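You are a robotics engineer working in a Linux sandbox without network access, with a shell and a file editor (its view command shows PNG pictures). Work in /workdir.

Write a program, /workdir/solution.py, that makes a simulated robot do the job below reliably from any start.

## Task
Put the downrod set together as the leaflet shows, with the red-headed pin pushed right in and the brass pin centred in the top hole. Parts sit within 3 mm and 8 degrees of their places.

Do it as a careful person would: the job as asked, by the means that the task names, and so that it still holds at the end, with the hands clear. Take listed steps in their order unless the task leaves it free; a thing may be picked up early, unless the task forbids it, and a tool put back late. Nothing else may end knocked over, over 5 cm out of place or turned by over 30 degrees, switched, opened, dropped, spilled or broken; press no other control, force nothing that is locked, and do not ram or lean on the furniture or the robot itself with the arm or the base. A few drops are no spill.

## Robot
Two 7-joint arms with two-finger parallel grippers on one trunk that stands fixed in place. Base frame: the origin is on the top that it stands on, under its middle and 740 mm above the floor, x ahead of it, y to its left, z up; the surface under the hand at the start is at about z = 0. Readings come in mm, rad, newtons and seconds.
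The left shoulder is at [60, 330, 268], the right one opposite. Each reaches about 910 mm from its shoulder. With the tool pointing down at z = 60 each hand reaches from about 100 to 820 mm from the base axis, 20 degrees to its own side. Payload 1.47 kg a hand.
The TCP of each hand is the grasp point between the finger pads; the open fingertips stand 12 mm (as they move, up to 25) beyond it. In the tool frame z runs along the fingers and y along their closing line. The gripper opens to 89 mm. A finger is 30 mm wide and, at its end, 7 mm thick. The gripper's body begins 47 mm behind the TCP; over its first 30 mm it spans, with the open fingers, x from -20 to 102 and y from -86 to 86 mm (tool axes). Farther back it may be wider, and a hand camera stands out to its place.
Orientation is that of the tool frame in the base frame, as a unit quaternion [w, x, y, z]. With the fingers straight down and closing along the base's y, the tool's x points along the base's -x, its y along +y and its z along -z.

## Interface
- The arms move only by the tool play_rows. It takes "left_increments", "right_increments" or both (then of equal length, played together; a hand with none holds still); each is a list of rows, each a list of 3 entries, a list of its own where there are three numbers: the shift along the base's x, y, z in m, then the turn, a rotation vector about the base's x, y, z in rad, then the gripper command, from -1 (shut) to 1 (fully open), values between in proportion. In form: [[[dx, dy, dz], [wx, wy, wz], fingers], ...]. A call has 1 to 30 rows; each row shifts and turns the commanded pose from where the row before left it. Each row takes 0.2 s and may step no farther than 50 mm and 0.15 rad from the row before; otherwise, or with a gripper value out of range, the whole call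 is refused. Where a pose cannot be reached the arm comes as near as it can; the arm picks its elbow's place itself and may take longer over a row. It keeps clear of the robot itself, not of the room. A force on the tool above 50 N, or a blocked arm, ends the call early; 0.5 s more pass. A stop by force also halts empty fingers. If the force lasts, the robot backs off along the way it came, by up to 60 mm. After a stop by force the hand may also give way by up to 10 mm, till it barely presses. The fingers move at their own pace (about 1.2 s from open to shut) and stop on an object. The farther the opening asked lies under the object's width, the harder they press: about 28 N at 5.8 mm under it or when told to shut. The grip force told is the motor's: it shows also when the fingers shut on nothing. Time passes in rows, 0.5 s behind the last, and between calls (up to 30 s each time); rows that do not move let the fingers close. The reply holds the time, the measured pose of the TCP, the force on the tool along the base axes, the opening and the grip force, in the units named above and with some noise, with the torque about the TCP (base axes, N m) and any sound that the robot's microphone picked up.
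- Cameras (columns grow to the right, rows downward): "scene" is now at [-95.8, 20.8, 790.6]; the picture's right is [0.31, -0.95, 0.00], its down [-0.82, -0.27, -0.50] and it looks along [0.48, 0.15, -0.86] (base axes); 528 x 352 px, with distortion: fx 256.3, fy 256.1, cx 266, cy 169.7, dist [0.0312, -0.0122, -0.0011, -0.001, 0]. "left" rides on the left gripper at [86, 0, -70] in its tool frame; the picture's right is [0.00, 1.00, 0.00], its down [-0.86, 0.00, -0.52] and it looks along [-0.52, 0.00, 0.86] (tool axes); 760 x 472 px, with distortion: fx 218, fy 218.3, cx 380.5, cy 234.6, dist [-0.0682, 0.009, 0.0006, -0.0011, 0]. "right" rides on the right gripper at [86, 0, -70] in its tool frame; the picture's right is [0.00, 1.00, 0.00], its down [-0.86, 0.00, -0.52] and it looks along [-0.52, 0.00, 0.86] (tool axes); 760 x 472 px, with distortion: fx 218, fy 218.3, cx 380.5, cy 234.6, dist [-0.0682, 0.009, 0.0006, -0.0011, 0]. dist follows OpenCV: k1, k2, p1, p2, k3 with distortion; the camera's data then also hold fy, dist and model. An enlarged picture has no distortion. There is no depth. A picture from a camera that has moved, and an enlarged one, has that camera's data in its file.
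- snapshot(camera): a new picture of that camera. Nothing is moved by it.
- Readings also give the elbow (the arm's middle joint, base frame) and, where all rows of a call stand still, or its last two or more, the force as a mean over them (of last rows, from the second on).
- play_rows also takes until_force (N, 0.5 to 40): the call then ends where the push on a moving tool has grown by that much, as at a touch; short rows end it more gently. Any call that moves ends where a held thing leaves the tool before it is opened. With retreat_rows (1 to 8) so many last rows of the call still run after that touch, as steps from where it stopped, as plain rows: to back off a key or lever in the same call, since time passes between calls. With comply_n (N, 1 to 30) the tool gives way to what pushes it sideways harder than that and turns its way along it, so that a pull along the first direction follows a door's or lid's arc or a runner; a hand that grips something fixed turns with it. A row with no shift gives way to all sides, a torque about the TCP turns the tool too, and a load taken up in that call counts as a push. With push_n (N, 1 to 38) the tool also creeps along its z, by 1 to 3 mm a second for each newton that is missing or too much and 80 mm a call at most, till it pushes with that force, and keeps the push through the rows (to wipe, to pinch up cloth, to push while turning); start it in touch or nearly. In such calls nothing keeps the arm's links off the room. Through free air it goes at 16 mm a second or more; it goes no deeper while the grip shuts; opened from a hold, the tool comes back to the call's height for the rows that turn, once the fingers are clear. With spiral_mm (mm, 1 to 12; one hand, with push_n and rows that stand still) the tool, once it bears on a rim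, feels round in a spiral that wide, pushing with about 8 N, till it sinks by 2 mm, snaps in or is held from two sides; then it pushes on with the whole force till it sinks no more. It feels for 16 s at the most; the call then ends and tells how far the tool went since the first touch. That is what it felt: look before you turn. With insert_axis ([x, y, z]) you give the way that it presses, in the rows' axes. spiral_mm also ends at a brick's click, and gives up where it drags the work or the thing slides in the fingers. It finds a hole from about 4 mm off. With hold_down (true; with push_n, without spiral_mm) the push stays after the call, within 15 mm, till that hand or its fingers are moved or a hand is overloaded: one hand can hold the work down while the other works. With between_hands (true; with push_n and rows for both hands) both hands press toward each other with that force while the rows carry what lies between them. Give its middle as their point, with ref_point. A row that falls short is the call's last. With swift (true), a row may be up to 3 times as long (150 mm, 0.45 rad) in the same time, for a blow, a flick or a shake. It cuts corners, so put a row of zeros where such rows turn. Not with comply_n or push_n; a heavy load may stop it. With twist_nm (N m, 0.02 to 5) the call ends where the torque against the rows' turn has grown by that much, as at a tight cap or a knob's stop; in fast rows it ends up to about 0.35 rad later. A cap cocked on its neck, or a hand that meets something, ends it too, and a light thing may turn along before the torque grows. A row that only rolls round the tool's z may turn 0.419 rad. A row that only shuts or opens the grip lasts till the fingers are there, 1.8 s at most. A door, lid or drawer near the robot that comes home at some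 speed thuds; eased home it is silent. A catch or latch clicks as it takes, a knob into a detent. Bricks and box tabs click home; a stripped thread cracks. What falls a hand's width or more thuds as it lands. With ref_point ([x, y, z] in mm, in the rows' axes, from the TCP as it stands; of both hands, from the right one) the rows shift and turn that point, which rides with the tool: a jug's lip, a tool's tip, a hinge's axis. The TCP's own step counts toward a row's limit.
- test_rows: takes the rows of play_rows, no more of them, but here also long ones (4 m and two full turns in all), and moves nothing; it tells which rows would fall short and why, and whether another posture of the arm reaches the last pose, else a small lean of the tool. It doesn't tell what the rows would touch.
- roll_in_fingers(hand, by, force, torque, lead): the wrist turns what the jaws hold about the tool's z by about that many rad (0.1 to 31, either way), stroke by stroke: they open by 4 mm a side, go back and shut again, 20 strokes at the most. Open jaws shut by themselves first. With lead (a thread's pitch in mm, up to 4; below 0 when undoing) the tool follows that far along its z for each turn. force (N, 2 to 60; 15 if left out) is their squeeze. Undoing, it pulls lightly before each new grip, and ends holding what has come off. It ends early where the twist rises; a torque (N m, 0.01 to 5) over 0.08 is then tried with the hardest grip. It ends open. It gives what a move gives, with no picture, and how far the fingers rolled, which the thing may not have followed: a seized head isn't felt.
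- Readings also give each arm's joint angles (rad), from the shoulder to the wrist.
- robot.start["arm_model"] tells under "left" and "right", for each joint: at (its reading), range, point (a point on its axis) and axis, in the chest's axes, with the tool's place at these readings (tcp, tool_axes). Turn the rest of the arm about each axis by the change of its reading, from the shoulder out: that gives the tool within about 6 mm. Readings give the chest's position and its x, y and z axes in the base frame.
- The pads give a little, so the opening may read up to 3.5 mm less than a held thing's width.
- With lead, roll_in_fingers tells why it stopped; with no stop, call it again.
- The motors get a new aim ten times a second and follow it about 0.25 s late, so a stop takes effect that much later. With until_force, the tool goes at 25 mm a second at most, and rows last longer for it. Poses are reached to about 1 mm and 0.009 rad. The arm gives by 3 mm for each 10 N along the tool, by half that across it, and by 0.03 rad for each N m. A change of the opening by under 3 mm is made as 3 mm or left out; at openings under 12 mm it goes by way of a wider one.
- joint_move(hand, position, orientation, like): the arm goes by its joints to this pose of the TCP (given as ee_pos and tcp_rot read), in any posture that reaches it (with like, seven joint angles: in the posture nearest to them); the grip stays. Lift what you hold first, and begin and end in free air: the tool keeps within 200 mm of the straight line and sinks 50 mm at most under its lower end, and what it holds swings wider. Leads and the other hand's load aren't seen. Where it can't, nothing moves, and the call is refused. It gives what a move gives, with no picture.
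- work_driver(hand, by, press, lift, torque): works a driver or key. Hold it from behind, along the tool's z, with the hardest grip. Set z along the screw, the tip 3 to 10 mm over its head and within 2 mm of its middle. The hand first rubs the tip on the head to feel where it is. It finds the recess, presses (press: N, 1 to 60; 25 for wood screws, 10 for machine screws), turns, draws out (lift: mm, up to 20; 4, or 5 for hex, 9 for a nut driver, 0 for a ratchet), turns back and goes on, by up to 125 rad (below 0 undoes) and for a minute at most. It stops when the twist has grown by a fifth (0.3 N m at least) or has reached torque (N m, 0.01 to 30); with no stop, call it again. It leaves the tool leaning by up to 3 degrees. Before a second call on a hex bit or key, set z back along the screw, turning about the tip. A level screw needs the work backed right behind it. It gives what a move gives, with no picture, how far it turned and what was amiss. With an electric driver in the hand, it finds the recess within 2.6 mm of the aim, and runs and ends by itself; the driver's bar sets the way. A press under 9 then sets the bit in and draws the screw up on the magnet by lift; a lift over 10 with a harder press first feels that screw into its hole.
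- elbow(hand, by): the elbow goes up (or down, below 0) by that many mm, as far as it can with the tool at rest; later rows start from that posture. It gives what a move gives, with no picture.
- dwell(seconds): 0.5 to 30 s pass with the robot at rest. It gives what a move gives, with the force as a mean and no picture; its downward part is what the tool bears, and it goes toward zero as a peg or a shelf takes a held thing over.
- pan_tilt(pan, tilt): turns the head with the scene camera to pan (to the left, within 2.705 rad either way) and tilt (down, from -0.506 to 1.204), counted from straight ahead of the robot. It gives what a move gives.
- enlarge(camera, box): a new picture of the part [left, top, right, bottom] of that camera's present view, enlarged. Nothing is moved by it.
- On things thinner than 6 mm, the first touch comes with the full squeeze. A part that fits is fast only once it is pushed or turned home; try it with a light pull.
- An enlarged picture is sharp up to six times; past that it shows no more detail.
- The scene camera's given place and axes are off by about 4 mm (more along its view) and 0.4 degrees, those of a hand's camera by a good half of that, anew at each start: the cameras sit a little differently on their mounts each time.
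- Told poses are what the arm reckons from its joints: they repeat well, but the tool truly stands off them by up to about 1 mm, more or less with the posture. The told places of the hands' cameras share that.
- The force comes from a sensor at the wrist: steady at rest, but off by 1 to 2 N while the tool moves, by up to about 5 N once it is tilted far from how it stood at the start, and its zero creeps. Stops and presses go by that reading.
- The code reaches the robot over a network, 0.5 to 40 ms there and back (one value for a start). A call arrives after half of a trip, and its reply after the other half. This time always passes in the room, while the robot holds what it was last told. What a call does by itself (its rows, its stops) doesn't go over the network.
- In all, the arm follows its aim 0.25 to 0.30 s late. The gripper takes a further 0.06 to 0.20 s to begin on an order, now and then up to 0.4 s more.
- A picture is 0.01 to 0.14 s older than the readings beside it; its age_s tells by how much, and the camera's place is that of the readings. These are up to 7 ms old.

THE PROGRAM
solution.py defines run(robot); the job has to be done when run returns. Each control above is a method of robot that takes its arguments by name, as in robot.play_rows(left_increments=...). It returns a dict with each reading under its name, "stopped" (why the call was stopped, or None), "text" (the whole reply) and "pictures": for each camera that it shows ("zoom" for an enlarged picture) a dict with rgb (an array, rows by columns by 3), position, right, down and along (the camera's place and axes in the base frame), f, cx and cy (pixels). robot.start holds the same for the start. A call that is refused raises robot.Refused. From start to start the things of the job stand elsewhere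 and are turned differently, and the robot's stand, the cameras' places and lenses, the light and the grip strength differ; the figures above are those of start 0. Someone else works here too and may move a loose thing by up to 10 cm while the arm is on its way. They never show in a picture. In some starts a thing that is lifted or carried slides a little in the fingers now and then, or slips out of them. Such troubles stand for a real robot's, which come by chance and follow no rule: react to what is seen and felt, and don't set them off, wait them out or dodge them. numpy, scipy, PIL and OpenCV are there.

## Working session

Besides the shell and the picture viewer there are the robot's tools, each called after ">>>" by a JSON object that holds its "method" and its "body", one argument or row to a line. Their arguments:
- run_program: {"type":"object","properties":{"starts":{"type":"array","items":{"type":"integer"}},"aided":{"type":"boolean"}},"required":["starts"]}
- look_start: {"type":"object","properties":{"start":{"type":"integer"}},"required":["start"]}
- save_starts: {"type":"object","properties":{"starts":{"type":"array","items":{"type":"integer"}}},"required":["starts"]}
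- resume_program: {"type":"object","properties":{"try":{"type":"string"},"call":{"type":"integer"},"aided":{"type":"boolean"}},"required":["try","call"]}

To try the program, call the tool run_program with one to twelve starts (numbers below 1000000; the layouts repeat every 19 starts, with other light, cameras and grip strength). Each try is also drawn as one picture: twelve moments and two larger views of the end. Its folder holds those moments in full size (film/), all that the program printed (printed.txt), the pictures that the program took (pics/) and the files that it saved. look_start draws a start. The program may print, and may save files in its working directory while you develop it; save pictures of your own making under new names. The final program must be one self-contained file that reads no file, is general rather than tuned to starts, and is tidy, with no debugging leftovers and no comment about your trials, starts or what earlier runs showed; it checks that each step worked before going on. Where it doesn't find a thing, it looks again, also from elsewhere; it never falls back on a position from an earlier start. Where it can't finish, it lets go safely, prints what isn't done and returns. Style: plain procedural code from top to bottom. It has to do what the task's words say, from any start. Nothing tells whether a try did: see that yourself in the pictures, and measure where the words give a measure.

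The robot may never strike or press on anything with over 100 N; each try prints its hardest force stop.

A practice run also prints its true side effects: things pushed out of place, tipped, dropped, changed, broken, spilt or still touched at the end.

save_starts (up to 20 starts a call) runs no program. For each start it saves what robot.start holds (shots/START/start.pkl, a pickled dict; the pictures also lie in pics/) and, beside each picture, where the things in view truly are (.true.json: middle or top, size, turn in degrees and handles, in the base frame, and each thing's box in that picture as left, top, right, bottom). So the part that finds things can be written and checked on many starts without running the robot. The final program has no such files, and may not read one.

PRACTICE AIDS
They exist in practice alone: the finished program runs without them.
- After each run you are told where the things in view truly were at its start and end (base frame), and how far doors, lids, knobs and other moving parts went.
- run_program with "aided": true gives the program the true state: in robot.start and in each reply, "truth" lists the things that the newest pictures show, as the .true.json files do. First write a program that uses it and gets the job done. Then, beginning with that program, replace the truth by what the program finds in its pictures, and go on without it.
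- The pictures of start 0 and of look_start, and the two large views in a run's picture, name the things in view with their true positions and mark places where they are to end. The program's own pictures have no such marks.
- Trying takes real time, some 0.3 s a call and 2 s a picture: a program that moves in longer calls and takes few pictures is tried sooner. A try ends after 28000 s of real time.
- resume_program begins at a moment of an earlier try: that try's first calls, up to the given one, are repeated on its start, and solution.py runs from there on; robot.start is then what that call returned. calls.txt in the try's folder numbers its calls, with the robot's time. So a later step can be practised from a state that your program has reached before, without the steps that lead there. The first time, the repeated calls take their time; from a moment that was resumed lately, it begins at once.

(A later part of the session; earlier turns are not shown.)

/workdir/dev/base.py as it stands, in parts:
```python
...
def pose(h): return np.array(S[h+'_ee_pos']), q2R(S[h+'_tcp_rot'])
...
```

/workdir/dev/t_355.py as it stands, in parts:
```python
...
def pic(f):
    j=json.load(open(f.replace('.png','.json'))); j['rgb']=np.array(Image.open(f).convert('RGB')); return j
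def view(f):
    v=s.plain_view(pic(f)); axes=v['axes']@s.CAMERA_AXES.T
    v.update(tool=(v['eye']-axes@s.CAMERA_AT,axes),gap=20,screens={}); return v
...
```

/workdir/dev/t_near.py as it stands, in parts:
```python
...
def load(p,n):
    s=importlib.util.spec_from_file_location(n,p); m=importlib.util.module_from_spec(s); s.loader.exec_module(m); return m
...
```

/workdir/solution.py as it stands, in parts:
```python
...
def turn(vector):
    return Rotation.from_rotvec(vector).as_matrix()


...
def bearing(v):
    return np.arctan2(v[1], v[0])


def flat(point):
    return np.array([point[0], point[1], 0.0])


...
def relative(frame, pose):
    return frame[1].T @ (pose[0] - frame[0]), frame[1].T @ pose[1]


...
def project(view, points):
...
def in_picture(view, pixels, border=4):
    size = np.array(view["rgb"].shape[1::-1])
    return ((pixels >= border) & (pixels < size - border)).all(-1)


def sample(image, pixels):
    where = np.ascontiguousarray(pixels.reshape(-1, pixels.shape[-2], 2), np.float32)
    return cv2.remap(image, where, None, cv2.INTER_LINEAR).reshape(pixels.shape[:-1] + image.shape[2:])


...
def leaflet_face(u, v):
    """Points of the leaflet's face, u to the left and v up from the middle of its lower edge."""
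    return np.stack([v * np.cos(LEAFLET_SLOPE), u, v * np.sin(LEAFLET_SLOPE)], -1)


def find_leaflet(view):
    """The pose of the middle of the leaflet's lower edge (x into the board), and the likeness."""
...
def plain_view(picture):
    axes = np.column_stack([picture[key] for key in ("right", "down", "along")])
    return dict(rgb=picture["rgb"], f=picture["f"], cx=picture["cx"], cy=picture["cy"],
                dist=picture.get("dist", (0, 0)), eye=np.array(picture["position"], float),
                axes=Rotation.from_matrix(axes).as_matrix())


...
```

```bash
cd /workdir && cat src/f_steps.py
```

```text
# ---------------------------------------------------------------- the steps of the leaflet

def begin(robot):
    """Draws both arms in, finds the leaflet and then the parts."""
    for store in (now, aim, jaws, cameras, held, holds, way_out, parked, baulked, botched, barred,
                  parts, measured, lost, fitted, world):
        store.clear()
    now.update(robot.start)
    for hand in SIDE:
        aim[hand], jaws[hand] = pose_of(hand), 20.0
        cameras[hand] = dict(lens=plain_view(robot.start["pictures"][hand]), known=False,
                             tilt=np.zeros(3), shift=np.zeros(3), mount=np.zeros(6))
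    for hand, side in SIDE.items():
        origin, axes = aim[hand]
        untwist = turn(-UP * side * now[hand + "_joint angles"][6] / 3)
        move(robot, hand, (flat(origin) + 360 * UP, untwist @ axes))
        azimuth = bearing(origin - SHOULDER[hand])
        drawn_in = SHOULDER[hand] + 220 * heading(azimuth) + 360 * UP, tool_axes(azimuth + 1.4 * side)
        play(robot, hand, swing(hand, aim[hand], drawn_in))
    sightings = []
    for pan in (0.0, 0.45, -0.45):
        robot.pan_tilt(pan=pan, tilt=0.9)
        picture = robot.enlarge(camera="scene", box=[66, 30, 462, 294])["pictures"]["zoom"]
        sightings.append(find_leaflet(plain_view(picture)))
        world["leaflet"], score = max(sightings, key=lambda found: found[1])
        if score > 0.6:
            break
    if score < 0.45:
        del world["leaflet"]
        raise Setback("cannot find the leaflet")
    for hand in SIDE:
        park(robot, hand)


def tool_at(name, seat, hole, depth, side):
    """The tool's pose that holds a pin's tip this far past the middle of a hole, from one end and at one roll."""
    way = side[0] * hole[1]
    tip = hole[0] + depth * way + UP * PIN_HOLES[name]["aim"]
    return tool_for(seat, tool_axes(bearing(way), 0, side[1]), tip, -way)


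def lanes(name, seat, hole):
    """The ways in which a hand can bring a pin to a hole, with their poses, their room and their cost.

    Only loose parts may stand in them."""
    wall, home, points = PIN_HOLES[name]["wall"], PIN_HOLES[name]["home"], hand_points(23 if name == "red" else 16)
    fixed, loose = obstacles_but(*parts), obstacles_but(name, "coupling", "rod", *fitted)
    found = []
    for side in itertools.product((1, -1), PIN_HOLES[name]["rolls"]):
        poses = [tool_at(name, seat, hole, depth, side) for depth in (-wall - PIN_HOLES[name]["lead"], -wall, home)]
        if clearance(poses, points, fixed) > 4:
            room = clearance(poses, points, loose)
            for hand in SIDE:
                cost = strain(hand, poses[0]) + 10 * abs(side[1]) + 20 - np.clip(room, 0, 20) + 25 * (room < 4)
                found.append(dict(hand=hand, side=side, poses=poses, points=points, room=room, cost=cost))
    return [lane for lane in found if lane["cost"] < np.inf and reluctance(lane["hand"]) < 60]


def awkwardness(spot, angle):
    """A cost for building the set at this spot with its holes at this bearing: how well the pins can get in."""
    total = 0.0
    for name, hole in PIN_HOLES.items():
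        ways = lanes(name, hole["hold"], (spot + hole["height"] * UP, heading(angle)))
        best = sorted(min([lane["cost"] for lane in ways if lane["hand"] == hand], default=np.inf) for hand in SIDE)
        total += best[0] + 0.4 * min(best[1], 80)
    return total


def set_coupling(robot):
    """Stands the coupling where both hands have room to work, and checks the cameras on it."""
    placer = fetch(robot, "coupling")
    put_down(robot, placer, awkwardness)
    if "coupling" not in parts:
        raise Setback("the coupling does not stand upright yet")
    seen = calibrate(robot, placer)
    if not (seen and cameras[other(placer)]["known"]):
        seen |= calibrate(robot, other(placer))
    if not seen:
        raise Setback("neither hand can get round the coupling")
    if awkwardness(flat(parts["coupling"][0]), bearing(parts["coupling"][1][:, 0])) == np.inf:
        raise Setback("the coupling does not stand with its cross hole where the hands can get at it")
    measured.add("coupling")


def fit_rod(robot):
    """Stands the rod in the socket with its lower hole in line with the socket's."""
    if "coupling" not in measured:
        set_coupling(robot)
    hand = fetch(robot, "rod")
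    if "coupling" not in measured:
        raise Setback("the coupling has been moved")

    def seats():
        """The tool's poses with the rod's foot on the socket's floor, for either way round."""
        socket, rod = parts["coupling"], compose(aim[hand], held[hand][1])
        angle = bearing(socket[1][:, 0]) - bearing(rod[1][:, 0])
        foot = flat(socket[0]) + SOCKET_FLOOR * UP
        return [tool_for(held[hand][1], turn(UP * (angle + half)) @ aim[hand][1], foot, UP) for half in (0, np.pi)]

    entry = SOCKET_TOP - SOCKET_FLOOR
    if not any(go(robot, hand, shifted(seat, UP * (entry + 32)), then=[seat])
               for seat in sorted(seats(), key=lambda pose: strain(hand, pose))):
        raise Setback("the rod cannot be brought over the coupling")
    measure_load(robot, hand)
    feel(robot, hand, shifted(min(seats(), key=lambda pose: unlike(pose, aim[hand])), UP * (entry + 12)), force=4)
    view = look(robot, hand, parts["coupling"][0] + 35 * UP, 48)
    refit_coupling(view)
    measure_load(robot, hand, view)
    seat = min(seats(), key=lambda pose: unlike(pose, aim[hand]))
    way_out[hand] = shifted(seat, UP * (entry + 25))
    try:
        lower(robot, hand, seat, entry, 0.5)
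        let_go(robot, hand, 20)
    finally:
        if hand not in held:
            parts["rod"] = flat(parts["coupling"][0]) + SOCKET_FLOOR * UP, parts["coupling"][1]
            fitted.extend(["coupling", "rod"])
    back_off(robot, hand)


def check_rod(robot):
    try:
        hand = measure_set(robot, 0.0)
        refit_coupling(look(robot, hand, parts["coupling"][0] + 15 * UP, 44))
        askew = wrap(2 * (bearing(parts["rod"][1][:, 0]) - bearing(parts["coupling"][1][:, 0]))) / 2
        if abs(askew) > 0.06 or abs(parts["rod"][0][2] - SOCKET_FLOOR) > 1.8:
            raise Setback(f"the rod's holes are {np.degrees(askew):.0f} degrees off, or it is not down")
    except Setback:
        fitted.clear()
        raise


def lower(robot, hand, seat, entry, short):
    """Lowers the load straight to short mm over the seat; it enters its mate entry mm over it."""
    for aside in [(0, 0), (1.2, 0), (-1.2, 0), (0, 1.2), (0, -1.2)]:
        line = shifted(seat, np.append(aside, 0))
        feel(robot, hand, shifted(line, UP * (entry + 5)), force=4)
        if feel(robot, hand, shifted(line, UP * (entry - 8)), force=4, step=1.5):
            feel(robot, hand, shifted(seat, UP * short), force=5)
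            if aim[hand][0][2] < seat[0][2] + short + 3:
                return
        move(robot, hand, shifted(aim[hand], UP * (seat[0][2] + entry + 5 - aim[hand][0][2])), step=10)
    raise Setback(f"the {TITLES[held[hand][0]]} would not go down")


def rod_top():
    return flat(parts["rod"][0]) + (SOCKET_FLOOR + ROD_LENGTH) * UP


def refit_coupling(view):
    """Measures the coupling again; what is fitted in it goes with it."""
    before = parts["coupling"]
    pose, score = fit("coupling", [view], before, [4, 4, 0.3, 0, 0, 0.05], 8)
    if score < 0.6 * USUAL_SCORE["coupling"]:
        measured.discard("coupling")
        raise Setback("the coupling is not where it was left")
    for name in fitted:
        parts[name] = shifted(parts[name], flat(pose[0] - before[0]))
    parts["coupling"] = pose


def refit_rod(view, twist):
    """Measures the rod's upper end again; the rest of the set goes with it."""
    before = rod_top() - ROD_LENGTH * UP, parts["rod"][1]
    pose, score = fit("rod", [view], before, [4, 4, 0.5, 0.008, 0.008, twist], 10, pivot=ROD_LENGTH)
    if score < 0.55 * USUAL_SCORE["rod"]:
        raise Setback("the rod is not where it was left")
    foot = pose[0] + ROD_LENGTH * (pose[1][:, 2] - UP)
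    for name in fitted:
        parts[name] = shifted(parts[name], flat(foot - before[0]))
    parts["rod"] = foot, turn(UP * bearing(pose[1][:, 0]))


def measure_set(robot, facing):
    """Looks down on the set, the camera turned by facing from the line of the holes; returns the hand used."""
    yaw = bearing(parts["rod"][1][:, 0]) + facing
    options = []
    for hand, half, more in itertools.product(SIDE, (0, np.pi), (0, 0.45, -0.45)):
        goal = rod_top() + 48 * UP, tool_axes(yaw + half + more)
        cost = strain(hand, goal) + 3 * reluctance(hand) + 20 * abs(more) + 0.02 * min(unlike(goal, aim[hand]), 300)
        options.append(dict(cost=cost, hand=hand, goal=goal, then=[], gap=max(jaws[hand], 50.0)))
    option = first_reached(robot, options)
    if option is None:
        raise Setback("no hand can get over the set")
    refit_rod(look(robot, option["hand"], rod_top() - 15 * UP, 34), 0 if facing else 0.08)
    return option["hand"]


def thread(robot, name):
    """Slides a part down the rod as far as the hand can follow, and lets it go."""
    hand = fetch(robot, name)
    distance = max(SHAPES[below]["radius"] for below in fitted) + SHAPES[name]["radius"] + 5

    def seated(axes):
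        return tool_for(held[hand][1], axes, flat(rod_top()) + SEATS[name] * UP, UP)

    def tight(tool):
        """Whether the opened hand would meet the rod or the part that was fitted last."""
        points, (origin, axes) = hand_points(gap_of(hand) + 12), relative(parts[fitted[-1]], tool)
        return (clearance([tool], points, np.array(boxes_of("rod", parts["rod"]))) < 4
                or gap_to(SHAPES[fitted[-1]], origin + points @ axes.T).min() < 1)

    def gap_over(seat):
        """How far over its seat the part has to be let go."""
        return max([0.7] + [z + 2 for z in range(0, 90, 2) if tight(shifted(seat, UP * z))])

    options = []
    for yaw in np.arange(12) * np.pi / 6:
        axes = turn(UP * (yaw - yaw_of(aim[hand][1]))) @ aim[hand][1]
        beside = tool_for(held[hand][1], axes, rod_top() + 25 * UP - distance * heading(yaw), UP)
        lowest = shifted(seated(axes), UP * gap_over(seated(axes)))
        room = clearance([lowest], hand_points(gap_of(hand) + 12), obstacles_but(*fitted))
        options.append(dict(cost=strain(hand, lowest) + strain(hand, beside) - room if room > 2 else np.inf,
                            hand=hand, goal=beside, then=[shifted(lowest, 100 * UP), lowest]))
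    if first_reached(robot, options) is None:
        raise Setback(f"the {TITLES[name]} cannot be brought over the rod")
    refit_rod(look(robot, hand, rod_top() - 15 * UP, 34), 0)
    measure_load(robot, hand)
    seat, entry = seated(aim[hand][1]), rod_top()[2] - SEATS[name]
    way_out[hand] = shifted(seat, UP * (entry + 25))
    try:
        move(robot, hand, way_out[hand], step=20)
        lower(robot, hand, seat, entry - dict(cover=32).get(name, 0), gap_over(seat))
        let_go(robot, hand)
        way_out[hand] = flat(seat[0]) + UP * (rod_top()[2] + 48), seat[1]
    finally:
        if hand not in held:
            parts[name] = flat(rod_top()) + SEATS[name] * UP, LEVEL
            fitted.append(name)
    back_off(robot, hand)


def check_seat(robot, name):
    """Looks, from more sides if need be, whether a part is down on its seat."""
    for facing in (0.0, np.pi / 2, np.pi / 4):
        view = sighting(robot, measure_set(robot, facing), name, 12)
        pose, score = fit(name, [view], parts[name], [1, 1, 5, 0.03, 0.03, 0], 8)
        if score > 0.56 * USUAL_SCORE[name] and abs(pose[0][2] - SEATS[name]) < 2.5 and pose[1][2, 2] > np.cos(0.1):
            return
    forget(name)
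    raise Setback(f"the {TITLES[name]} is not on its seat")


def hole_of(name):
    """The middle and the direction of a pin's hole."""
    origin, axes = parts["coupling" if name == "red" else "rod"]
    return flat(origin) + PIN_HOLES[name]["height"] * UP, axes[:, 0]


def refit_hole(robot, hand, name, way):
    """Looks at a pin's hole and the held pin together, and measures the hole again; returns the view."""
    pin = compose(pose_of(hand), held[hand][1])
    ends = pin[0] + SHAPES[name]["height"] * pin[1][:, 2], hole_of(name)[0] + (PIN_HOLES[name]["wall"] + 6) * way
    view = look(robot, hand, np.mean(ends, 0), max(apart(*ends) / 2, 46 if name == "red" else 38))
    if name == "red":
        refit_coupling(view)
    else:
        refit_rod(view, 0)
    return view


def feed(robot, hand, name, way):
    """Feeds a pin in by short steps that give way to what pushes it aside; returns how deep its tip gets.

    The set stands loose, so a pin that is stuck shows by pushing it along."""
    home = PIN_HOLES[name]["home"] + (0.5 if name == "red" else 0.0)

    def depth():
        return (compose(pose_of(hand), held[hand][1])[0] - hole_of(name)[0]) @ way

    free = steady_force(robot, hand, aim[hand])
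    push, stalls = np.zeros(3), 0
    for _ in range(20):
        before = depth()
        for _ in range(3):
            aside = push - way * (way @ push)
            aside[2] -= np.clip(aside[2], 0, 0.6)
            aside *= np.linalg.norm(aside) > 0.45
            ahead = 0.0 if way @ push < -0.7 and aside.any() else np.clip(home - depth(), 0, 1.6)
            push = steady_force(robot, hand, shifted(aim[hand], ahead * way + np.clip(0.3 * aside, -0.6, 0.6))) - free
        refit_hole(robot, hand, name, way)
        stalls = stalls + 1 if depth() < before + 1.5 else 0
        if depth() > home - 0.7 or stalls >= (2 if depth() > home - 4 else 3):
            break
    return depth()


def fit_pin(robot, name):
    """Slides a pin into its hole, at least so far that it stays there."""
    wall, home = PIN_HOLES[name]["wall"], PIN_HOLES[name]["home"]
    ways = [lane for lane in lanes(name, PIN_HOLES[name]["hold"], hole_of(name)) if lane["hand"] not in baulked]
    if not ways:
        baulked.clear()
        raise Setback(f"no hand can bring the {TITLES[name]} to its hole")
    best = min(ways, key=lambda lane: lane["cost"])
    if best["room"] < 4:
        for hand in list(held):
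            put_down(robot, hand)
        make_room(robot, name, best["poses"], best["points"])
        raise Setback(f"a part stood in the way of the {TITLES[name]}")
    hand = fetch(robot, name, {lane["hand"] for lane in ways if lane["room"] >= 4})
    option = first_reached(robot, [dict(lane, goal=shifted(lane["poses"][0], 50 * UP * (name == "red")),
                                        then=lane["poses"])
                                   for lane in lanes(name, held[hand][1], hole_of(name))
                                   if lane["hand"] == hand and lane["room"] > 2
                                   and clearance(lane["poses"], lane["points"], obstacles_but()) > 0.2])
    if option is None:
        baulked.add(hand)
        raise Setback(f"the {hand} hand cannot bring the {TITLES[name]} to its hole")
    way, way_out[hand] = option["side"][0] * hole_of(name)[1], aim[hand]
    if not feel(robot, hand, option["poses"][0], force=4):
        raise Setback(f"something stands in the way of the {TITLES[name]}")
    way_out[hand] = aim[hand]

    def tool(depth):
        return tool_at(name, held[hand][1], hole_of(name), depth, option["side"])

    for depth in (-wall - 8, -wall - 3):
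        measure_load(robot, hand, refit_hole(robot, hand, name, way))
        move(robot, hand, tool(depth), step=8)
    try:
        if feed(robot, hand, name, way) < (-5 if name == "red" else 12):
            move(robot, hand, shifted(aim[hand], way * (way @ (tool(-wall - 8)[0] - aim[hand][0]))), step=2)
            refit_hole(robot, hand, name, way)
            raise Setback(f"the {TITLES[name]} would not go through its hole")
        let_go(robot, hand, 10)
        way_out[hand] = shifted(aim[hand], -22 * way)
    finally:
        if hand not in held:
            parts[name] = hole_of(name)[0] + home * way, axes_along(-way)
            fitted.append(name)
    back_off(robot, hand)
    baulked.clear()


def pin_offset(robot, name):
    """The hand that looked, how far a pin in its hole has yet to go, and the direction of its tip."""
    for facing in (np.pi / 2, np.pi / 2 + 0.6):
        hand = measure_set(robot, facing)
        view = look(robot, hand, hole_of(name)[0], 58 if name == "red" else 42)
        if name == "red":
            refit_coupling(view)
            view["screens"]["coupling"] = parts["coupling"]
        (middle, axis), home = hole_of(name), PIN_HOLES[name]["home"]
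        way = -axis * np.sign(axis @ parts[name][1][:, 2])
        frame = axes_along(-way)
        pose, score = max((fit(name, [view], (middle + (home - short) * way, frame), [0.3, 0.3, 2, 0.02, 0.04, 0], 1,
                               frame, pivot=home) for short in range(-6, 34, 3)),
                          key=lambda result: result[1])
        if score > 0.65 * USUAL_SCORE[name]:
            parts[name] = pose
            return hand, home - (pose[0] - middle) @ way, way
    forget(name)
    raise Setback(f"the {TITLES[name]} is not in its hole")


def check_pin(robot, name):
    """Measures how deep a pin is in, and pushes it with the edge of the shut fingers until it is right."""
    for _ in range(4):
        hand, short, way = pin_offset(robot, name)
        if short < 1.0 if name == "red" else abs(short) < 1.2:
            return
        middle, home = hole_of(name)[0], PIN_HOLES[name]["home"]
        way = way * np.sign(short)
        end = middle - way * (SHAPES[name]["height"] - home - (1.0 if name == "red" else 0.0))
        options = []
        for half, roll in itertools.product((0, np.pi), (0.0, 0.6, -0.6)):
            axes = tool_axes(bearing(way) + half, 0, roll)
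            pushed = end - 15 * way - axes @ [0, 3.5, fingertip(0) - 6], axes
            if clearance([pushed], hand_points(0), obstacles_but(name)) > 1:
                options.append(dict(cost=strain(hand, pushed) + 10 * abs(roll), hand=hand, gap=0.0,
                                    goal=shifted(pushed, -way * (abs(short) + 9)), then=[pushed]))
        option = first_reached(robot, options)
        if option is None:
            break
        way_out[hand] = aim[hand]
        feel(robot, hand, option["then"][0], force=6, step=1.5)
        back_off(robot, hand)
    raise Setback(f"the {TITLES[name]} is still {abs(short):.1f} mm from its place")


def retreat(robot):
    """Backs off after a setback, opening empty fingers first."""
    for hand in list(way_out):
        grip(robot, hand, jaws[hand])
        back_off(robot, hand)


def recover(robot, keep):
    """Backs off, looks round and finds what is lost. What is held is put down unless it is to be kept."""
    retreat(robot)
    for hand in set(SIDE) - parked:
        if go(robot, hand, (flat(aim[hand][0]) + UP * max(aim[hand][0][2], 280), aim[hand][1])):
            scan(robot, hand)
    search(robot, set(lost))
    for hand in [] if keep else list(held):
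        put_down(robot, hand)


def do_step(robot, name):
    if name == "coupling":
        search(robot, [*TITLES, "rest"])
        set_coupling(robot)
    elif name == "rod":
        if name not in fitted:
            fit_rod(robot)
        check_rod(robot)
    elif name in PINS:
        if name not in fitted:
            fit_pin(robot, name)
        check_pin(robot, name)
    else:
        if name not in fitted:
            thread(robot, name)
        check_seat(robot, name)


def finish(robot):
    """Lets go safely of whatever is still held and takes both hands away."""
    for attempt in range(3):
        try:
            retreat(robot)
            for hand in list(held) if attempt == 0 else []:
                put_down(robot, hand)
            for hand in list(held):
                feel(robot, hand, (flat(aim[hand][0]), aim[hand][1]))
                way_out[hand] = shifted(aim[hand], 60 * UP)
                let_go(robot, hand)
                back_off(robot, hand)
            for hand in SIDE:
                park(robot, hand)
            return
        except (Setback, robot.Refused) as setback:
            print(setback)


def run(robot):
    to_do, failures = list(TITLES), 0
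    try:
        begin(robot)
    except (Setback, robot.Refused) as setback:
        print(f"Nothing is done: {setback}")
        return
    while to_do and failures < 9:
        try:
            if failures:
                recover(robot, keep=failures % 3 != 2)
            do_step(robot, to_do[0])
            to_do, failures = to_do[1:], 0
        except (Setback, robot.Refused) as setback:
            print(f"{TITLES[to_do[0]]}: {setback}")
            failures += 4 if str(setback).startswith("cannot find") else 1
    finish(robot)
    print("Not done: " + ", ".join(TITLES[name] for name in to_do) if to_do else "The downrod set is together.")
```

```bash
cd /workdir && cat dev/exp_rear.py; cat dev/t_388.py; cat dev/t_355.py | head -40; cat dev/build.sh; ls keep/387 | head -80 | tr '\n' ' '; ls keep; ls runs | tail -10
```

```text
_RNG=np.random.default_rng(); _ROUNDS=3
def _upset(robot):
    """practice only: turn the cup over on purpose"""
    global standing_grasps
    keep=standing_grasps
    def steep(name,origin,axes):
        if name!='cup': yield from keep(name,origin,axes); return
        for yaw,side in itertools.product(np.radians(np.arange(0,360,15)),(CUP_WALL,-CUP_WALL)):
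            tool=tool_axes(yaw,0.85); contact=origin+UP*31
            yield dict(pose=(contact-tool@[15,side,fingertip(5)],tool),width=5.5,gap=24.5,cost=0,direct=True)
    standing_grasps=steep
    try: hand=pick(robot,'cup')
    finally: standing_grasps=keep
    seat=held[hand][1]; options=[]
    for _ in range(1500):
        spot=np.array([_RNG.uniform(150,480),_RNG.uniform(-330,330),0]); axes=tool_axes(_RNG.uniform(0,6.28),-1.42)
        skin=skin_of('cup',seat)@axes.T; h=max(-skin[:,2].min()+1,6-(hand_points(30)@axes[2]).min())
        goal=(flat(spot-axes@middle_of('cup',seat))+h*UP,axes)
        others=obstacles_but(); others=others[others[:,6]>20]
        if box_gaps(spot[None],others).min()>85 and leaflet_gap(spot[None])[0]>90 and strain(hand,goal)<40 and room_for(hand,[goal,drawn_back(goal)])>3 and strain(hand,drawn_back(goal))<60:
            options.append(dict(cost=_RNG.uniform(),hand=hand,goal=shifted(goal,70*UP),then=[goal,drawn_back(goal)]))
    o=first_reached(robot,options)
    if o is None: raise Setback('staging: no place')
    feel(robot,hand,o['then'][0]); let_go(robot,hand,14); move(robot,hand,drawn_back(aim[hand]),8); move(robot,hand,shifted(aim[hand],60*UP)); forget('cup')
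def _stow(robot,name):
    """practice only: stand a part in the strip behind, as it is"""
    hand=pick(robot,name); seat=held[hand][1]; options=[]; fit_load(robot,hand); seat=held[hand][1]
    for _ in range(600):
        spot=np.array([_RNG.uniform(0,45),_RNG.choice([-1,1])*_RNG.uniform(125,205),0]); axes=turn(UP*_RNG.uniform(0,6.28))@aim[hand][1]
        goal=(flat(spot-axes@middle_of(name,seat))+(0.5-(skin_of(name,seat)@axes[2]).min())*UP,axes)
        if strain(hand,goal)<np.inf and room_for(hand,[goal])>12 and axes[0,2]<0.3: options.append(dict(cost=strain(hand,goal)*0.3+30*_RNG.uniform(),hand=hand,goal=shifted(goal,70*UP),then=[goal]))
    o=first_reached(robot,options)
    if o is None: raise Setback('staging: no place behind')
    feel(robot,hand,o['then'][0],force=3); let_go(robot,hand,12); move(robot,hand,shifted(aim[hand],70*UP),8)
    where=middle_of(name,parts[name]).round(),round(parts[name][1][2,2],1)
    go(robot,hand,(np.array([250,0,280.]),tool_axes(0)))
    forget(name); lost[name]=np.array([240.,0,150]); return where
_take3=take; _notes=[]
def take(robot,hand,name,grasp):
    _notes.append(f"{name} {hand} {'IN' if grasp['gap']==0 else 'out'}@{middle_of(name,parts[name]).round()}z{parts[name][1][2,2]:.2f}")
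    _take3(robot,hand,name,grasp)
_step3=do_step
def do_step(robot,name):
    if name=='coupling': return _step3(robot,name)
    if name!='rod': return
    for part,upset in (('cup',False),('ball',False),('cup',True)):
        try:
            for h in list(held): put_down(robot,h)
            _say('== STAGE')
            for _ in range(2*upset):
                _upset(robot); search(robot,['cup'])
                if parts['cup'][1][2,2]<0: break
            where=_stow(robot,part)
        except Setback as e:
            print('staging setback',e)
            try: recover(robot,False)
            except Setback as e: print('staging',e)
            continue
        _notes.clear(); t=now['time_s']; ok=False; _say('== FETCH IT')
        for k in range(4):
            try:
                recover(robot,keep=k%3!=2)
                hand=fetch(robot,part); ok=True; break
            except Setback as e: _notes.append(f'[{e}]'); _say('!! SETBACK',e)
        print(where,' '.join(_notes),ok,f"{now['time_s']-t:.0f}s")
        if not ok: return
import sys; args=sys.argv[2:]; sys.argv=sys.argv[:2]
sys.path.insert(0,'dev')
from t_355 import *
from multiprocessing import Pool
np.set_printoptions(precision=2,suppress=True,linewidth=200)
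k,name=args[0],args[1]; ns=[int(a) for a in args[2:]]
fs=sorted(glob.glob(f'keep/{k}/*_zoom.png'),key=lambda f:int(f.split('/')[-1].split('_')[0]))
s.world['leaflet'],sc=s.find_leaflet(s.plain_view(pic(fs[0]))); print(s.world['leaflet'][0],np.degrees(s.bearing(s.world['leaflet'][1][:,0])),sc)
_any=s.any_attitude; got=[]
def any_(name,views,point,yaw,reach,hints=()):
    r=_any(name,views,point,yaw,reach,hints); got.append((point,r)); return r
s.any_attitude=any_
def one(n):
    got.clear(); v=view(f'keep/{k}/{n:03d}_zoom.png'); m=s.open_table(v); t=s.colours(v,m)
    m[cv2.dilate(t["blue"]|t.get("green",0), np.ones((11, 11), np.uint8)) > 0] = 0
    C=s.find_fallen(v,m,t['dark'],name); im=(v['rgb']*(0.5+0.5*m[...,None])).astype(np.uint8); im[...,2][t['dark']>0]=160
    txt=''
    for (c,_,p),(pt,(pp,raw)) in zip(C,got):
        txt+=f'\n   blob {pt[:2].round()} raw {raw:.2f} final {c:.2f} {s.middle_of(name,p).round()} {p[1][:,2]}'
        for u in s.traced(name,v,p,*s.outline(s.SHAPES[name],(v['eye']-p[0])@p[1]))[1]: cv2.circle(im,tuple(int(x) for x in u),1,(0,255,0),-1)
    return n,txt,im
with Pool(4) as P: R=P.map(one,ns)
for n,r,_ in R: print(n,r)
Image.fromarray(np.vstack([np.hstack([x[2] for x in R[i:i+2]]) for i in (0,2)])).save('pics/t388.png')
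import sys,json,glob,importlib.util
import numpy as np, cv2
from PIL import Image
spec=importlib.util.spec_from_file_location('s',sys.argv[1]); s=importlib.util.module_from_spec(spec); spec.loader.exec_module(s)
def pic(f):
    j=json.load(open(f.replace('.png','.json'))); j['rgb']=np.array(Image.open(f).convert('RGB')); return j
def view(f):
    v=s.plain_view(pic(f)); axes=v['axes']@s.CAMERA_AXES.T
    v.update(tool=(v['eye']-axes@s.CAMERA_AT,axes),gap=20,screens={}); return v
if __name__=='__main__':
    d=sys.argv[2]; fs=sorted(glob.glob(d+'/pics/*_zoom.png'))
    s.world['leaflet'],sc=s.find_leaflet(s.plain_view(pic(fs[0])))
    out=[]
    for f in fs[1:6]:
        v=view(f); m=s.open_table(v); t=s.colours(v,m)
        C=s.find_standing(v,m,t,['cover'])
        print(f[-12:],[(round(c,2),p[0][:2].round().tolist()) for c,n,p in C])
        u=s.project(v,np.array([283,61,25.])).astype(int); sl=np.s_[max(u[1]-70,0):u[1]+70,max(u[0]-70,0):u[0]+70]
        k=np.dstack([t['red']*255+t['gold']*200,t['gold']*200+t['pale']*120,t['dark']*255]).astype(np.uint8)
        out.append(np.vstack([cv2.resize(v['rgb'][sl],(250,250)),cv2.resize(k[sl],(250,250))]))
    Image.fromarray(np.hstack(out)).save('pics/t355.png')
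#!/bin/bash
cd /workdir; cat src/[a-f]_*.py > solution.py; [ "$1" = final ] || cat dev/debug.py >> solution.py; python3 -m py_compile solution.py && wc -l solution.py
008_zoom.json 008_zoom.png 018_zoom.json 018_zoom.png 022_zoom.json 022_zoom.png 023_zoom.json 023_zoom.png 027_zoom.json 027_zoom.png 047_zoom.json 047_zoom.png 050_zoom.json 050_zoom.png 054_zoom.json 054_zoom.png 057_zoom.json 057_zoom.png 061_zoom.json 061_zoom.png 071_zoom.json 071_zoom.png 076_zoom.json 076_zoom.png 080_zoom.json 080_zoom.png 085_zoom.json 085_zoom.png 089_zoom.json 089_zoom.png 095_zoom.json 095_zoom.png 096_zoom.json 096_zoom.png 101_zoom.json 101_zoom.png 111_zoom.json 111_zoom.png 115_zoom.json 115_zoom.png 116_zoom.json 116_zoom.png 120_zoom.json 120_zoom.png 123_zoom.json 123_zoom.png 131_zoom.json 131_zoom.png 135_zoom.json 135_zoom.png 138_zoom.json 138_zoom.png 142_zoom.json 142_zoom.png 143_zoom.json 143_zoom.png 146_zoom.json 146_zoom.png 151_zoom.json 151_zoom.png 161_zoom.json 161_zoom.png 164_zoom.json 164_zoom.png 168_zoom.json 168_zoom.png 169_zoom.json 169_zoom.png 173_zoom.json 173_zoom.png 183_zoom.json 183_zoom.png 187_zoom.json 187_zoom.png 188_zoom.json 188_zoom.png 191_zoom.json 191_zoom.png 202_zoom.json 202_zoom.png 387
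388
077_start18
077_start7
078_start381
078_start382
078_start383
078_start384
078_start385
078_start387
078_start388
078_start389
```

View /workdir/pics/edge.png

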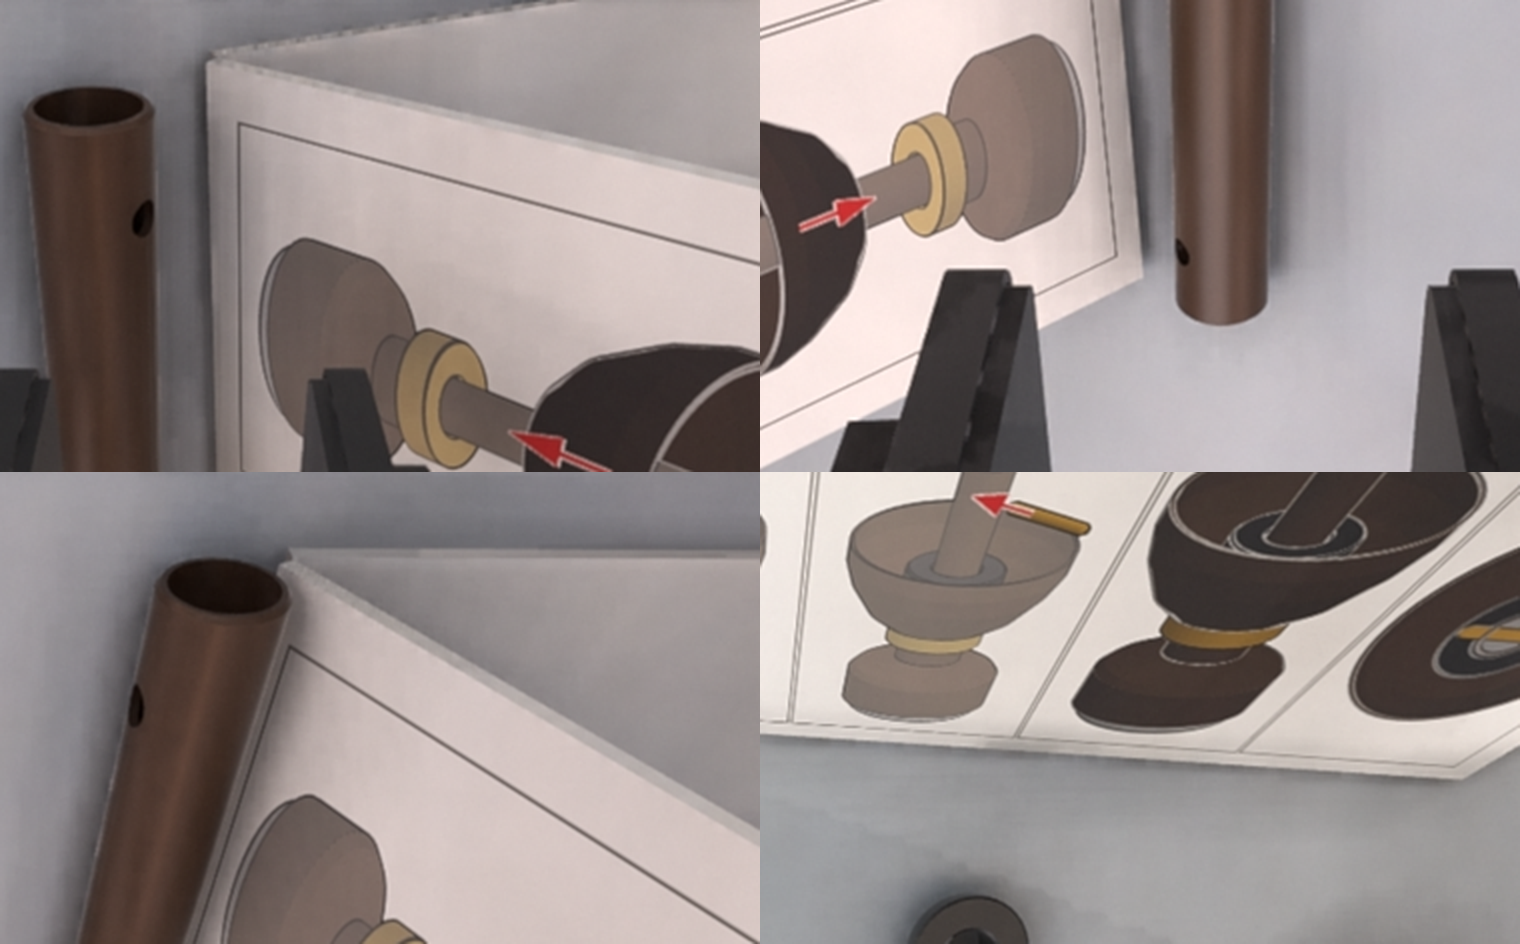

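```bash
cd /workdir && ls runs/078_start381 runs/078_start381/pics | head -30; ls shots | tr '\n' ' '; ls shots/0; cat shots/7/pics/*scene.true.json 2>/dev/null | python3 -m json.tool | head -80; cat dev/debug.py
```

```text
runs/078_start381:
calls.txt
film
film.png
pics
printed.txt
solution.py

runs/078_start381/pics:
000_left.json
000_left.png
000_right.json
000_right.png
000_scene.json
000_scene.png
008_zoom.json
008_zoom.png
018_zoom.json
018_zoom.png
022_zoom.json
022_zoom.png
025_zoom.json
025_zoom.png
026_zoom.json
026_zoom.png
031_zoom.json
031_zoom.png
050_zoom.json
050_zoom.png
053_zoom.json
0 1 10 11 12 13 14 15 16 17 18 2 3 4 5 6 7 8 9 pics
start.pkl
{
    "time_s": 0.0,
    "things": [
        {
            "name": "motor coupling",
            "centre": [
                212.0,
                96.0,
                18.0
            ],
            "size": [
                72.0,
                72.0,
                36.0
            ],
            "yaw": -106.0,
            "tilt": 0,
            "foot_top_z": [
                0.0,
                36.0
            ],
            "box": [
                240,
                182,
                260,
                200
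            ]
        },
        {
            "name": "short downrod",
            "centre": [
                370.0,
                255.0,
                73.0
            ],
            "size": [
                21.0,
                21.0,
                145.0
            ],
            "yaw": -60.0,
            "tilt": 0,
            "foot_top_z": [
                0.0,
                145.0
            ],
            "box": [
                205,
                129,
                218,
                152
            ]
        },
        {
            "name": "red-headed pin",
            "centre": [
                260.0,
                -115.0,
                8.0
            ],
            "size": [
                50.0,
                13.0,
                13.0
            ],
            "yaw": 177.0,
            "tilt": 13,
            "foot_top_z": [
                -2.0,
                18.0
            ],
            "box": [
                305,
                177,
                308,
                190
            ]
        },
        {
            "name": "coupling cover",

# ---- development hooks
import pickle as _pk, sys as _sys, traceback as _tb, time as _time
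_LOG=[]; _TXT=[]
np.set_printoptions(precision=2,suppress=True,linewidth=200)
def _say(*a): _TXT.append(f"{now.get('time_s',0):6.1f} "+' '.join(str(x) for x in a))
def _caller(k=2):
    f=_sys._getframe(k); n=[]
    while f and len(n)<2:
        if not f.f_code.co_name.startswith(('<','_')): n.append(f.f_code.co_name) if f.f_code.co_name not in ('travel','go','first_reached','fit_load','play') else 0
        f=f.f_back
    return '<'.join(n)
_hv=hand_view
def hand_view(hand,picture):
    v=_hv(hand,picture)
    if '_log' not in picture:
        picture['_log']=dict(tag=_caller(3),h=hand,jpg=cv2.imencode('.jpg',picture['rgb'],[1,96])[1],draw={},i=len(_LOG)); _LOG.append(picture['_log'])
    picture['_log']['view']={k:x for k,x in v.items() if k!='rgb'}; v['log']=picture['_log']; return v
_fit=fit
def fit(name,views,pose,spread,reach,frame=LEVEL,pivot=0.0):
    p,s=_fit(name,views,pose,spread,reach,frame,pivot); c=_caller()
    if not c.startswith(("find_","any_att","quartered")):
        _say('  fit',name,c,'#',[v['log']['i'] for v in views],f'{s:.2f}','at',p[0],'d',frame.T@(p[0]-pose[0]),'rot',np.degrees(frame.T@turn_between(pose[1],p[1])),f'yaw {np.degrees(bearing(p[1][:,0])):.1f}')
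        for v in views:
            v['log'].setdefault('fits',[]).append((name,pose,p,s))
            old=v['log']['draw'].get(name)
            if old is None or not c.startswith('pin_offset') or s>old[1]:
                v['log']['draw'][name]=(traced(name,v,p,*outline(SHAPES[name],(v['eye']-p[0])@p[1]))[1],s)
    return p,s
_play=play
def play(robot,hand,path,**o):
    try: return _play(robot,hand,path,**o)
    finally: _say(hand[0],_caller(),len(path),pose_of(hand)[0],f'yaw {np.degrees(yaw_of(pose_of(hand)[1])):.0f} lean {np.degrees(np.arccos(min(1,-pose_of(hand)[1][2,2]))):.0f}','F',now[hand+'_force'],'w',now[hand+'_grip_width'],'q',np.round(now[hand+'_joint angles'],1),(now['stopped'] or '')[:90],now['text'][now['text'].find('sound'):][:60] if 'sound' in now['text'] else '')
_reach=reachable
def reachable(robot,hand,path):
    class R:
        Refused=robot.Refused
        def test_rows(self,**k):
            r=robot.test_rows(**k); t=r['text']; _WHY[0]=t[t.find('('):].split(';')[0][:60]+f'/{len(list(k.values())[0])})'; return r
    _WHY=['refused']; ok=_reach(R(),hand,path)
    if not ok: _say('  unreachable',_WHY[0],hand,path[-1][0],f'yaw {np.degrees(yaw_of(path[-1][1])):.0f} lean {np.degrees(np.arccos(min(1,-path[-1][1][2,2]))):.0f}')
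    return ok
_scan=scan
def scan(robot,hand):
    old=dict(parts); _scan(robot,hand); _say('  scan #',len(_LOG)-1,{n:middle_of(n,p)[:2].round().tolist() for n,p in parts.items() if old.get(n) is not p},'rest' in world and (world['rest'][0][:2],round(np.degrees(bearing(world['rest'][1][:,0])))))
_cal=calibrate
def calibrate(robot,hand):
    r=_cal(robot,hand); _say('  cal',hand,cameras[hand]['mount']*[1,1,1,1e3,1e3,1e3],parts['coupling'][0],np.degrees(bearing(parts['coupling'][1][:,0]))); return r
_any=any_attitude
def any_attitude(name,views,point,yaw,reach,hints=()):
    p,s=_any(name,views,point,yaw,reach,hints); c=_caller()
    if s>0.45 or c.startswith('measure'): _say('  attitude',name,c,'#',[v['log']['i'] for v in views],f'{s:.2f}','mid',middle_of(name,p),'axis',p[1][:,2])
    if not c.startswith('find_') or s>0.45:
        for v in views: v['log']['draw'][name+str(round(s,2))]=(traced(name,v,p,*outline(SHAPES[name],(v['eye']-p[0])@p[1]))[1],s)
    return p,s
_steady=steady_force
def steady_force(robot,hand,goal):
    d=goal[0]-aim[hand][0]; f=_steady(robot,hand,goal); _TXT.pop(); _say('    step',d,'at',pose_of(hand)[0],'F',f); return f
_travel=travel
def travel(robot,hand,goal,then=()):
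    ok=_travel(robot,hand,goal,then); q=np.round(now[hand+'_joint angles'],1)
    if ok and str(q) not in _TXT[-1]: _say('  elbow',q,pose_of(hand)[0]-aim[hand][0])
    return ok
_take=take
def take(robot,hand,name,grasp):
    _say('  take',name,{k:round(float(grasp[k]),1) for k in('cost','room','direct')}); _take(robot,hand,name,grasp)
_step=do_step
def do_step(robot,name):
    _say('== STEP',name)
    try: _step(robot,name)
    except Setback as e: _say('!! SETBACK',e); raise
_run=run
def run(robot):
    try: _run(robot)
    finally:
        _pk.dump(_LOG,open('log.pkl','wb')); open('log.txt','w').write('\n'.join(_TXT)+'\n')
_go=go
def go(robot,hand,goal,then=()):
    n=len(_TXT); ok=_go(robot,hand,goal,then)
    if not ok and not (len(_TXT)>n and 'unreachable' in _TXT[-1]): _say('  no way',hand,goal[0],f'yaw {np.degrees(yaw_of(goal[1])):.0f} strain {strain(hand,goal):.0f} room {room_for(hand,[goal]):.1f} from room {room_for(hand,[aim[hand]]):.1f}')
    return ok
_mr=make_room
def make_room(robot,name,poses,points):
    placed=poses[0][0]+points@poses[0][1].T
    _say('  make_room',name,poses[0][0],'leaflet',leaflet_gap(placed).min(),'boxes',box_gaps(placed,obstacles_but(name)).min(0),'low',placed[:,2].min(),{n:middle_of(n,p).round().tolist() for n,p in parts.items()})
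    return _mr(robot,name,poses,points)
```

```bash
cd /workdir && python3 - <<'E'
import json,glob,numpy as np
T={}
for k in range(19):
    j=json.load(open(glob.glob(f'shots/{k}/pics/*scene.true.json')[0]))
    for t in j['things']:
        if 'leaf' in t['name']: print(k,t['name'],t['centre'],t['size'],t['yaw'],t['tilt'],t['foot_top_z'])
    if k==0: print([t['name'] for t in j['things']])
E
for k in 381 382 383 384 385 387 388 389; do echo $k $((k%19)) $(ls runs/078_start$k/pics | wc -l); done; mkdir -p keep/ok; for k in 381 382 383 384 385 389; do mkdir -p keep/$k; ls runs/078_start$k/pics/*zoom.* | sort -t/ -k4 -n | head -60 | xargs -I{} cp {} keep/$k/; done; du -sh keep
```

```text
0 downrod leaflet [613.0, 196.0, 133.0] [420.0, 193.0, 265.0] -93.0 0 [0.0, 265.0]
['motor coupling', 'short downrod', 'red-headed pin', 'coupling cover', 'trim ring', 'ceiling cup', 'hanger ball', 'brass pin', 'downrod leaflet']
1 downrod leaflet [570.0, 238.0, 133.0] [420.0, 193.0, 265.0] -91.0 0 [0.0, 265.0]
2 downrod leaflet [616.0, 171.0, 133.0] [420.0, 193.0, 265.0] -88.0 0 [0.0, 265.0]
3 downrod leaflet [622.0, 146.0, 133.0] [420.0, 193.0, 265.0] -91.0 0 [0.0, 265.0]
4 downrod leaflet [553.0, 253.0, 133.0] [420.0, 193.0, 265.0] -83.0 0 [0.0, 265.0]
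5 downrod leaflet [597.0, 38.0, 133.0] [420.0, 193.0, 265.0] -84.0 0 [0.0, 265.0]
6 downrod leaflet [491.0, 63.0, 133.0] [420.0, 193.0, 265.0] -46.0 0 [0.0, 265.0]
7 downrod leaflet [596.0, -3.0, 133.0] [420.0, 193.0, 265.0] -94.0 0 [0.0, 265.0]
8 downrod leaflet [592.0, 300.0, 133.0] [420.0, 193.0, 265.0] -93.0 0 [0.0, 265.0]
9 downrod leaflet [617.0, 3.0, 133.0] [420.0, 193.0, 265.0] -90.0 0 [0.0, 265.0]
10 downrod leaflet [581.0, -36.0, 133.0] [420.0, 193.0, 265.0] -86.0 0 [0.0, 265.0]
11 downrod leaflet [526.0, 68.0, 133.0] [420.0, 193.0, 265.0] -44.0 0 [0.0, 265.0]
12 downrod leaflet [602.0, 229.0, 133.0] [420.0, 193.0, 265.0] -94.0 0 [0.0, 265.0]
13 downrod leaflet [598.0, -75.0, 133.0] [420.0, 193.0, 265.0] -84.0 0 [0.0, 265.0]
14 downrod leaflet [554.0, 242.0, 133.0] [420.0, 193.0, 265.0] -82.0 0 [0.0, 265.0]
15 downrod leaflet [579.0, 168.0, 133.0] [420.0, 193.0, 265.0] -92.0 0 [0.0, 265.0]
16 downrod leaflet [585.0, 65.0, 133.0] [420.0, 193.0, 265.0] -94.0 0 [0.0, 265.0]
17 downrod leaflet [593.0, 36.0, 133.0] [420.0, 193.0, 265.0] -98.0 0 [0.0, 265.0]
18 downrod leaflet [608.0, 120.0, 133.0] [420.0, 193.0, 265.0] -98.0 0 [0.0, 265.0]
381 1 172
382 2 246
383 3 204
384 4 214
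385 5 174
387 7 316
388 8 200
389 9 190
170M	keep
```

```bash
cd /workdir && cat > dev/t_leaf.py <<'E'
import sys; args=sys.argv[2:]; sys.argv=sys.argv[:2]
sys.path.insert(0,'dev')
from t_355 import *
np.set_printoptions(precision=2,suppress=True,linewidth=200)
def truth(k):
    j=json.load(open(glob.glob(f'shots/{int(k)%19}/pics/*scene.true.json')[0]))
    t=[t for t in j['things'] if 'leaf' in t['name']][0]
    axes=s.turn(s.UP*np.radians(t['yaw']+90))
    return s.flat(t['centre'])-axes[:,0]*96.5,axes
def files(k): return sorted(glob.glob(f'keep/{k}/*_zoom.png'),key=lambda f:int(f.split('/')[-1].split('_')[0]))
def rect(v,pose,g=0.4):
    u,w=np.meshgrid(np.arange(230,-230,-g),np.arange(320,-20,-g))
    P=pose[0]+s.leaflet_face(u,w)@pose[1].T
    return s.sample(v['rgb'],s.project(v,P))
if __name__=='__main__':
    for k in args:
        fs=files(k); T=truth(k); L,sc=s.find_leaflet(s.plain_view(pic(fs[0])))
        print(k,'scene est off',s.relative(T,L)[0],np.degrees(s.bearing(s.relative(T,L)[1][:,0])).round(1),round(sc,2))
        for f in fs[1:30]:
            v=view(f)
            if v['f']<450:
                P=T[0]+s.leaflet_face(np.linspace(-210,210,43),np.zeros(43))@T[1].T
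                print('   ',f,v['eye'].round(),s.in_picture(v,s.project(v,P)).mean().round(2))
E
python3 dev/t_leaf.py solution.py 381 382 383 384 385 387 388 389
```

```text
381 scene est off [14.48 12.57  0.  ] -0.4 0.9
    keep/381/018_zoom.png [436.  -1. 451.] 0.79
    keep/381/022_zoom.png [435. 278. 450.] 1.0
    keep/381/025_zoom.png [460. 119. 262.] 1.0
    keep/381/099_zoom.png [424. 496. 370.] 1.0
    keep/381/115_zoom.png [ 208. -244.  276.] 0.42
    keep/381/141_zoom.png [260. 207. 242.] 0.0
    keep/381/159_zoom.png [ 288. -160.  103.] 0.0
382 scene est off [8.03 0.09 0.  ] -0.6 0.9
    keep/382/018_zoom.png [436.  -1. 451.] 0.93
    keep/382/022_zoom.png [435. 279. 451.] 1.0
    keep/382/027_zoom.png [196.  12. 261.] 0.0
    keep/382/042_zoom.png [138.  -1. 351.] 0.0
    keep/382/046_zoom.png [206.  39. 263.] 0.0
    keep/382/118_zoom.png [467. 415. 370.] 0.7
    keep/382/134_zoom.png [ 324. -233.  276.] 0.0
    keep/382/151_zoom.png [290. 100. 242.] 0.35
383 scene est off [-1.87 -3.72  0.  ] -0.4 0.9
    keep/383/018_zoom.png [436.  -0. 450.] 0.95
    keep/383/022_zoom.png [436. 280. 450.] 1.0
    keep/383/027_zoom.png [254.  86. 243.] 0.0
    keep/383/101_zoom.png [470. 417. 369.] 0.65
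    keep/383/116_zoom.png [ 279. -131.  277.] 0.0
    keep/383/139_zoom.png [167. 171. 241.] 0.0
    keep/383/154_zoom.png [195. 105. 332.] 0.0
    keep/383/158_zoom.png [143. -47. 243.] 0.0
384 scene est off [10.97 -2.6   0.  ] 0.2 0.9
    keep/384/018_zoom.png [435.  -1. 450.] 0.86
    keep/384/022_zoom.png [436. 279. 450.] 1.0
    keep/384/025_zoom.png [361.  80. 260.] 0.86
    keep/384/097_zoom.png [419. 367. 371.] 0.98
    keep/384/113_zoom.png [432. 260. 351.] 0.88
    keep/384/117_zoom.png [430. 409. 371.] 0.84
    keep/384/129_zoom.png [420. 303. 351.] 0.65
    keep/384/133_zoom.png [433. 284. 371.] 1.0
    keep/384/147_zoom.png [385. 112. 276.] 0.0
385 scene est off [11.55  6.92  0.  ] -0.3 0.89
    keep/385/018_zoom.png [435.  -0. 450.] 1.0
    keep/385/022_zoom.png [435. 280. 450.] 0.74
    keep/385/025_zoom.png [349. 341. 228.] 0.0
    keep/385/098_zoom.png [451. 296. 370.] 0.56
    keep/385/111_zoom.png [262.  88. 276.] 0.12
    keep/385/133_zoom.png [211. -52. 243.] 0.26
    keep/385/146_zoom.png [291. 141. 103.] 0.0
387 scene est off [7.95 4.83 0.  ] -0.3 0.91
    keep/387/018_zoom.png [436.   0. 451.] 1.0
    keep/387/022_zoom.png [310.  49. 261.] 0.07
    keep/387/095_zoom.png [438. 174. 370.] 0.53
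    keep/387/111_zoom.png [340.  69. 350.] 0.3
    keep/387/115_zoom.png [385.   7. 211.] 0.47
    keep/387/131_zoom.png [436.  28. 346.] 0.7
    keep/387/135_zoom.png [578. 143. 330.] 0.98
    keep/387/138_zoom.png [498. 228. 330.] 0.65
    keep/387/142_zoom.png [385.  27. 244.] 0.65
388 scene est off [15.98  3.79  0.  ] 0.1 0.88
    keep/388/019_zoom.png [436.  -0. 450.] 0.63
    keep/388/023_zoom.png [436. 280. 450.] 1.0
    keep/388/028_zoom.png [381. 183. 261.] 0.07
    keep/388/102_zoom.png [427. 497. 370.] 1.0
    keep/388/118_zoom.png [ 226. -212.  276.] 0.37
    keep/388/136_zoom.png [199. -99. 242.] 0.0
    keep/388/151_zoom.png [ 300. -102.  102.] 0.0
    keep/388/153_zoom.png [ 301. -114.  102.] 0.0
389 scene est off [7.08 1.   0.  ] 0.0 0.9
    keep/389/018_zoom.png [436.   1. 451.] 1.0
    keep/389/022_zoom.png [435. 280. 451.] 0.67
    keep/389/027_zoom.png [ 206. -180.  261.] 0.0
    keep/389/096_zoom.png [435. 177. 370.] 0.3
    keep/389/110_zoom.png [435. -63. 275.] 0.0
    keep/389/130_zoom.png [328. -65. 242.] 0.4
    keep/389/152_zoom.png [446.  60. 243.] 0.0
```

```bash
cd /workdir && python3 - <<'E'
import sys; sys.argv=['x','solution.py']; sys.path.insert(0,'dev')
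from t_leaf import *
out=[]
for k,n in ((381,22),(381,25),(387,18),(388,23)):
    v=view(f'keep/{k}/{n:03d}_zoom.png'); r=rect(v,truth(k),0.6)
    out.append(np.hstack([cv2.resize(v['rgb'],(int(760*r.shape[0]/472),r.shape[0])),r]))
Image.fromarray(np.vstack(out[:3])).save('pics/leaf.png')
E
```

```text
(no output)
```

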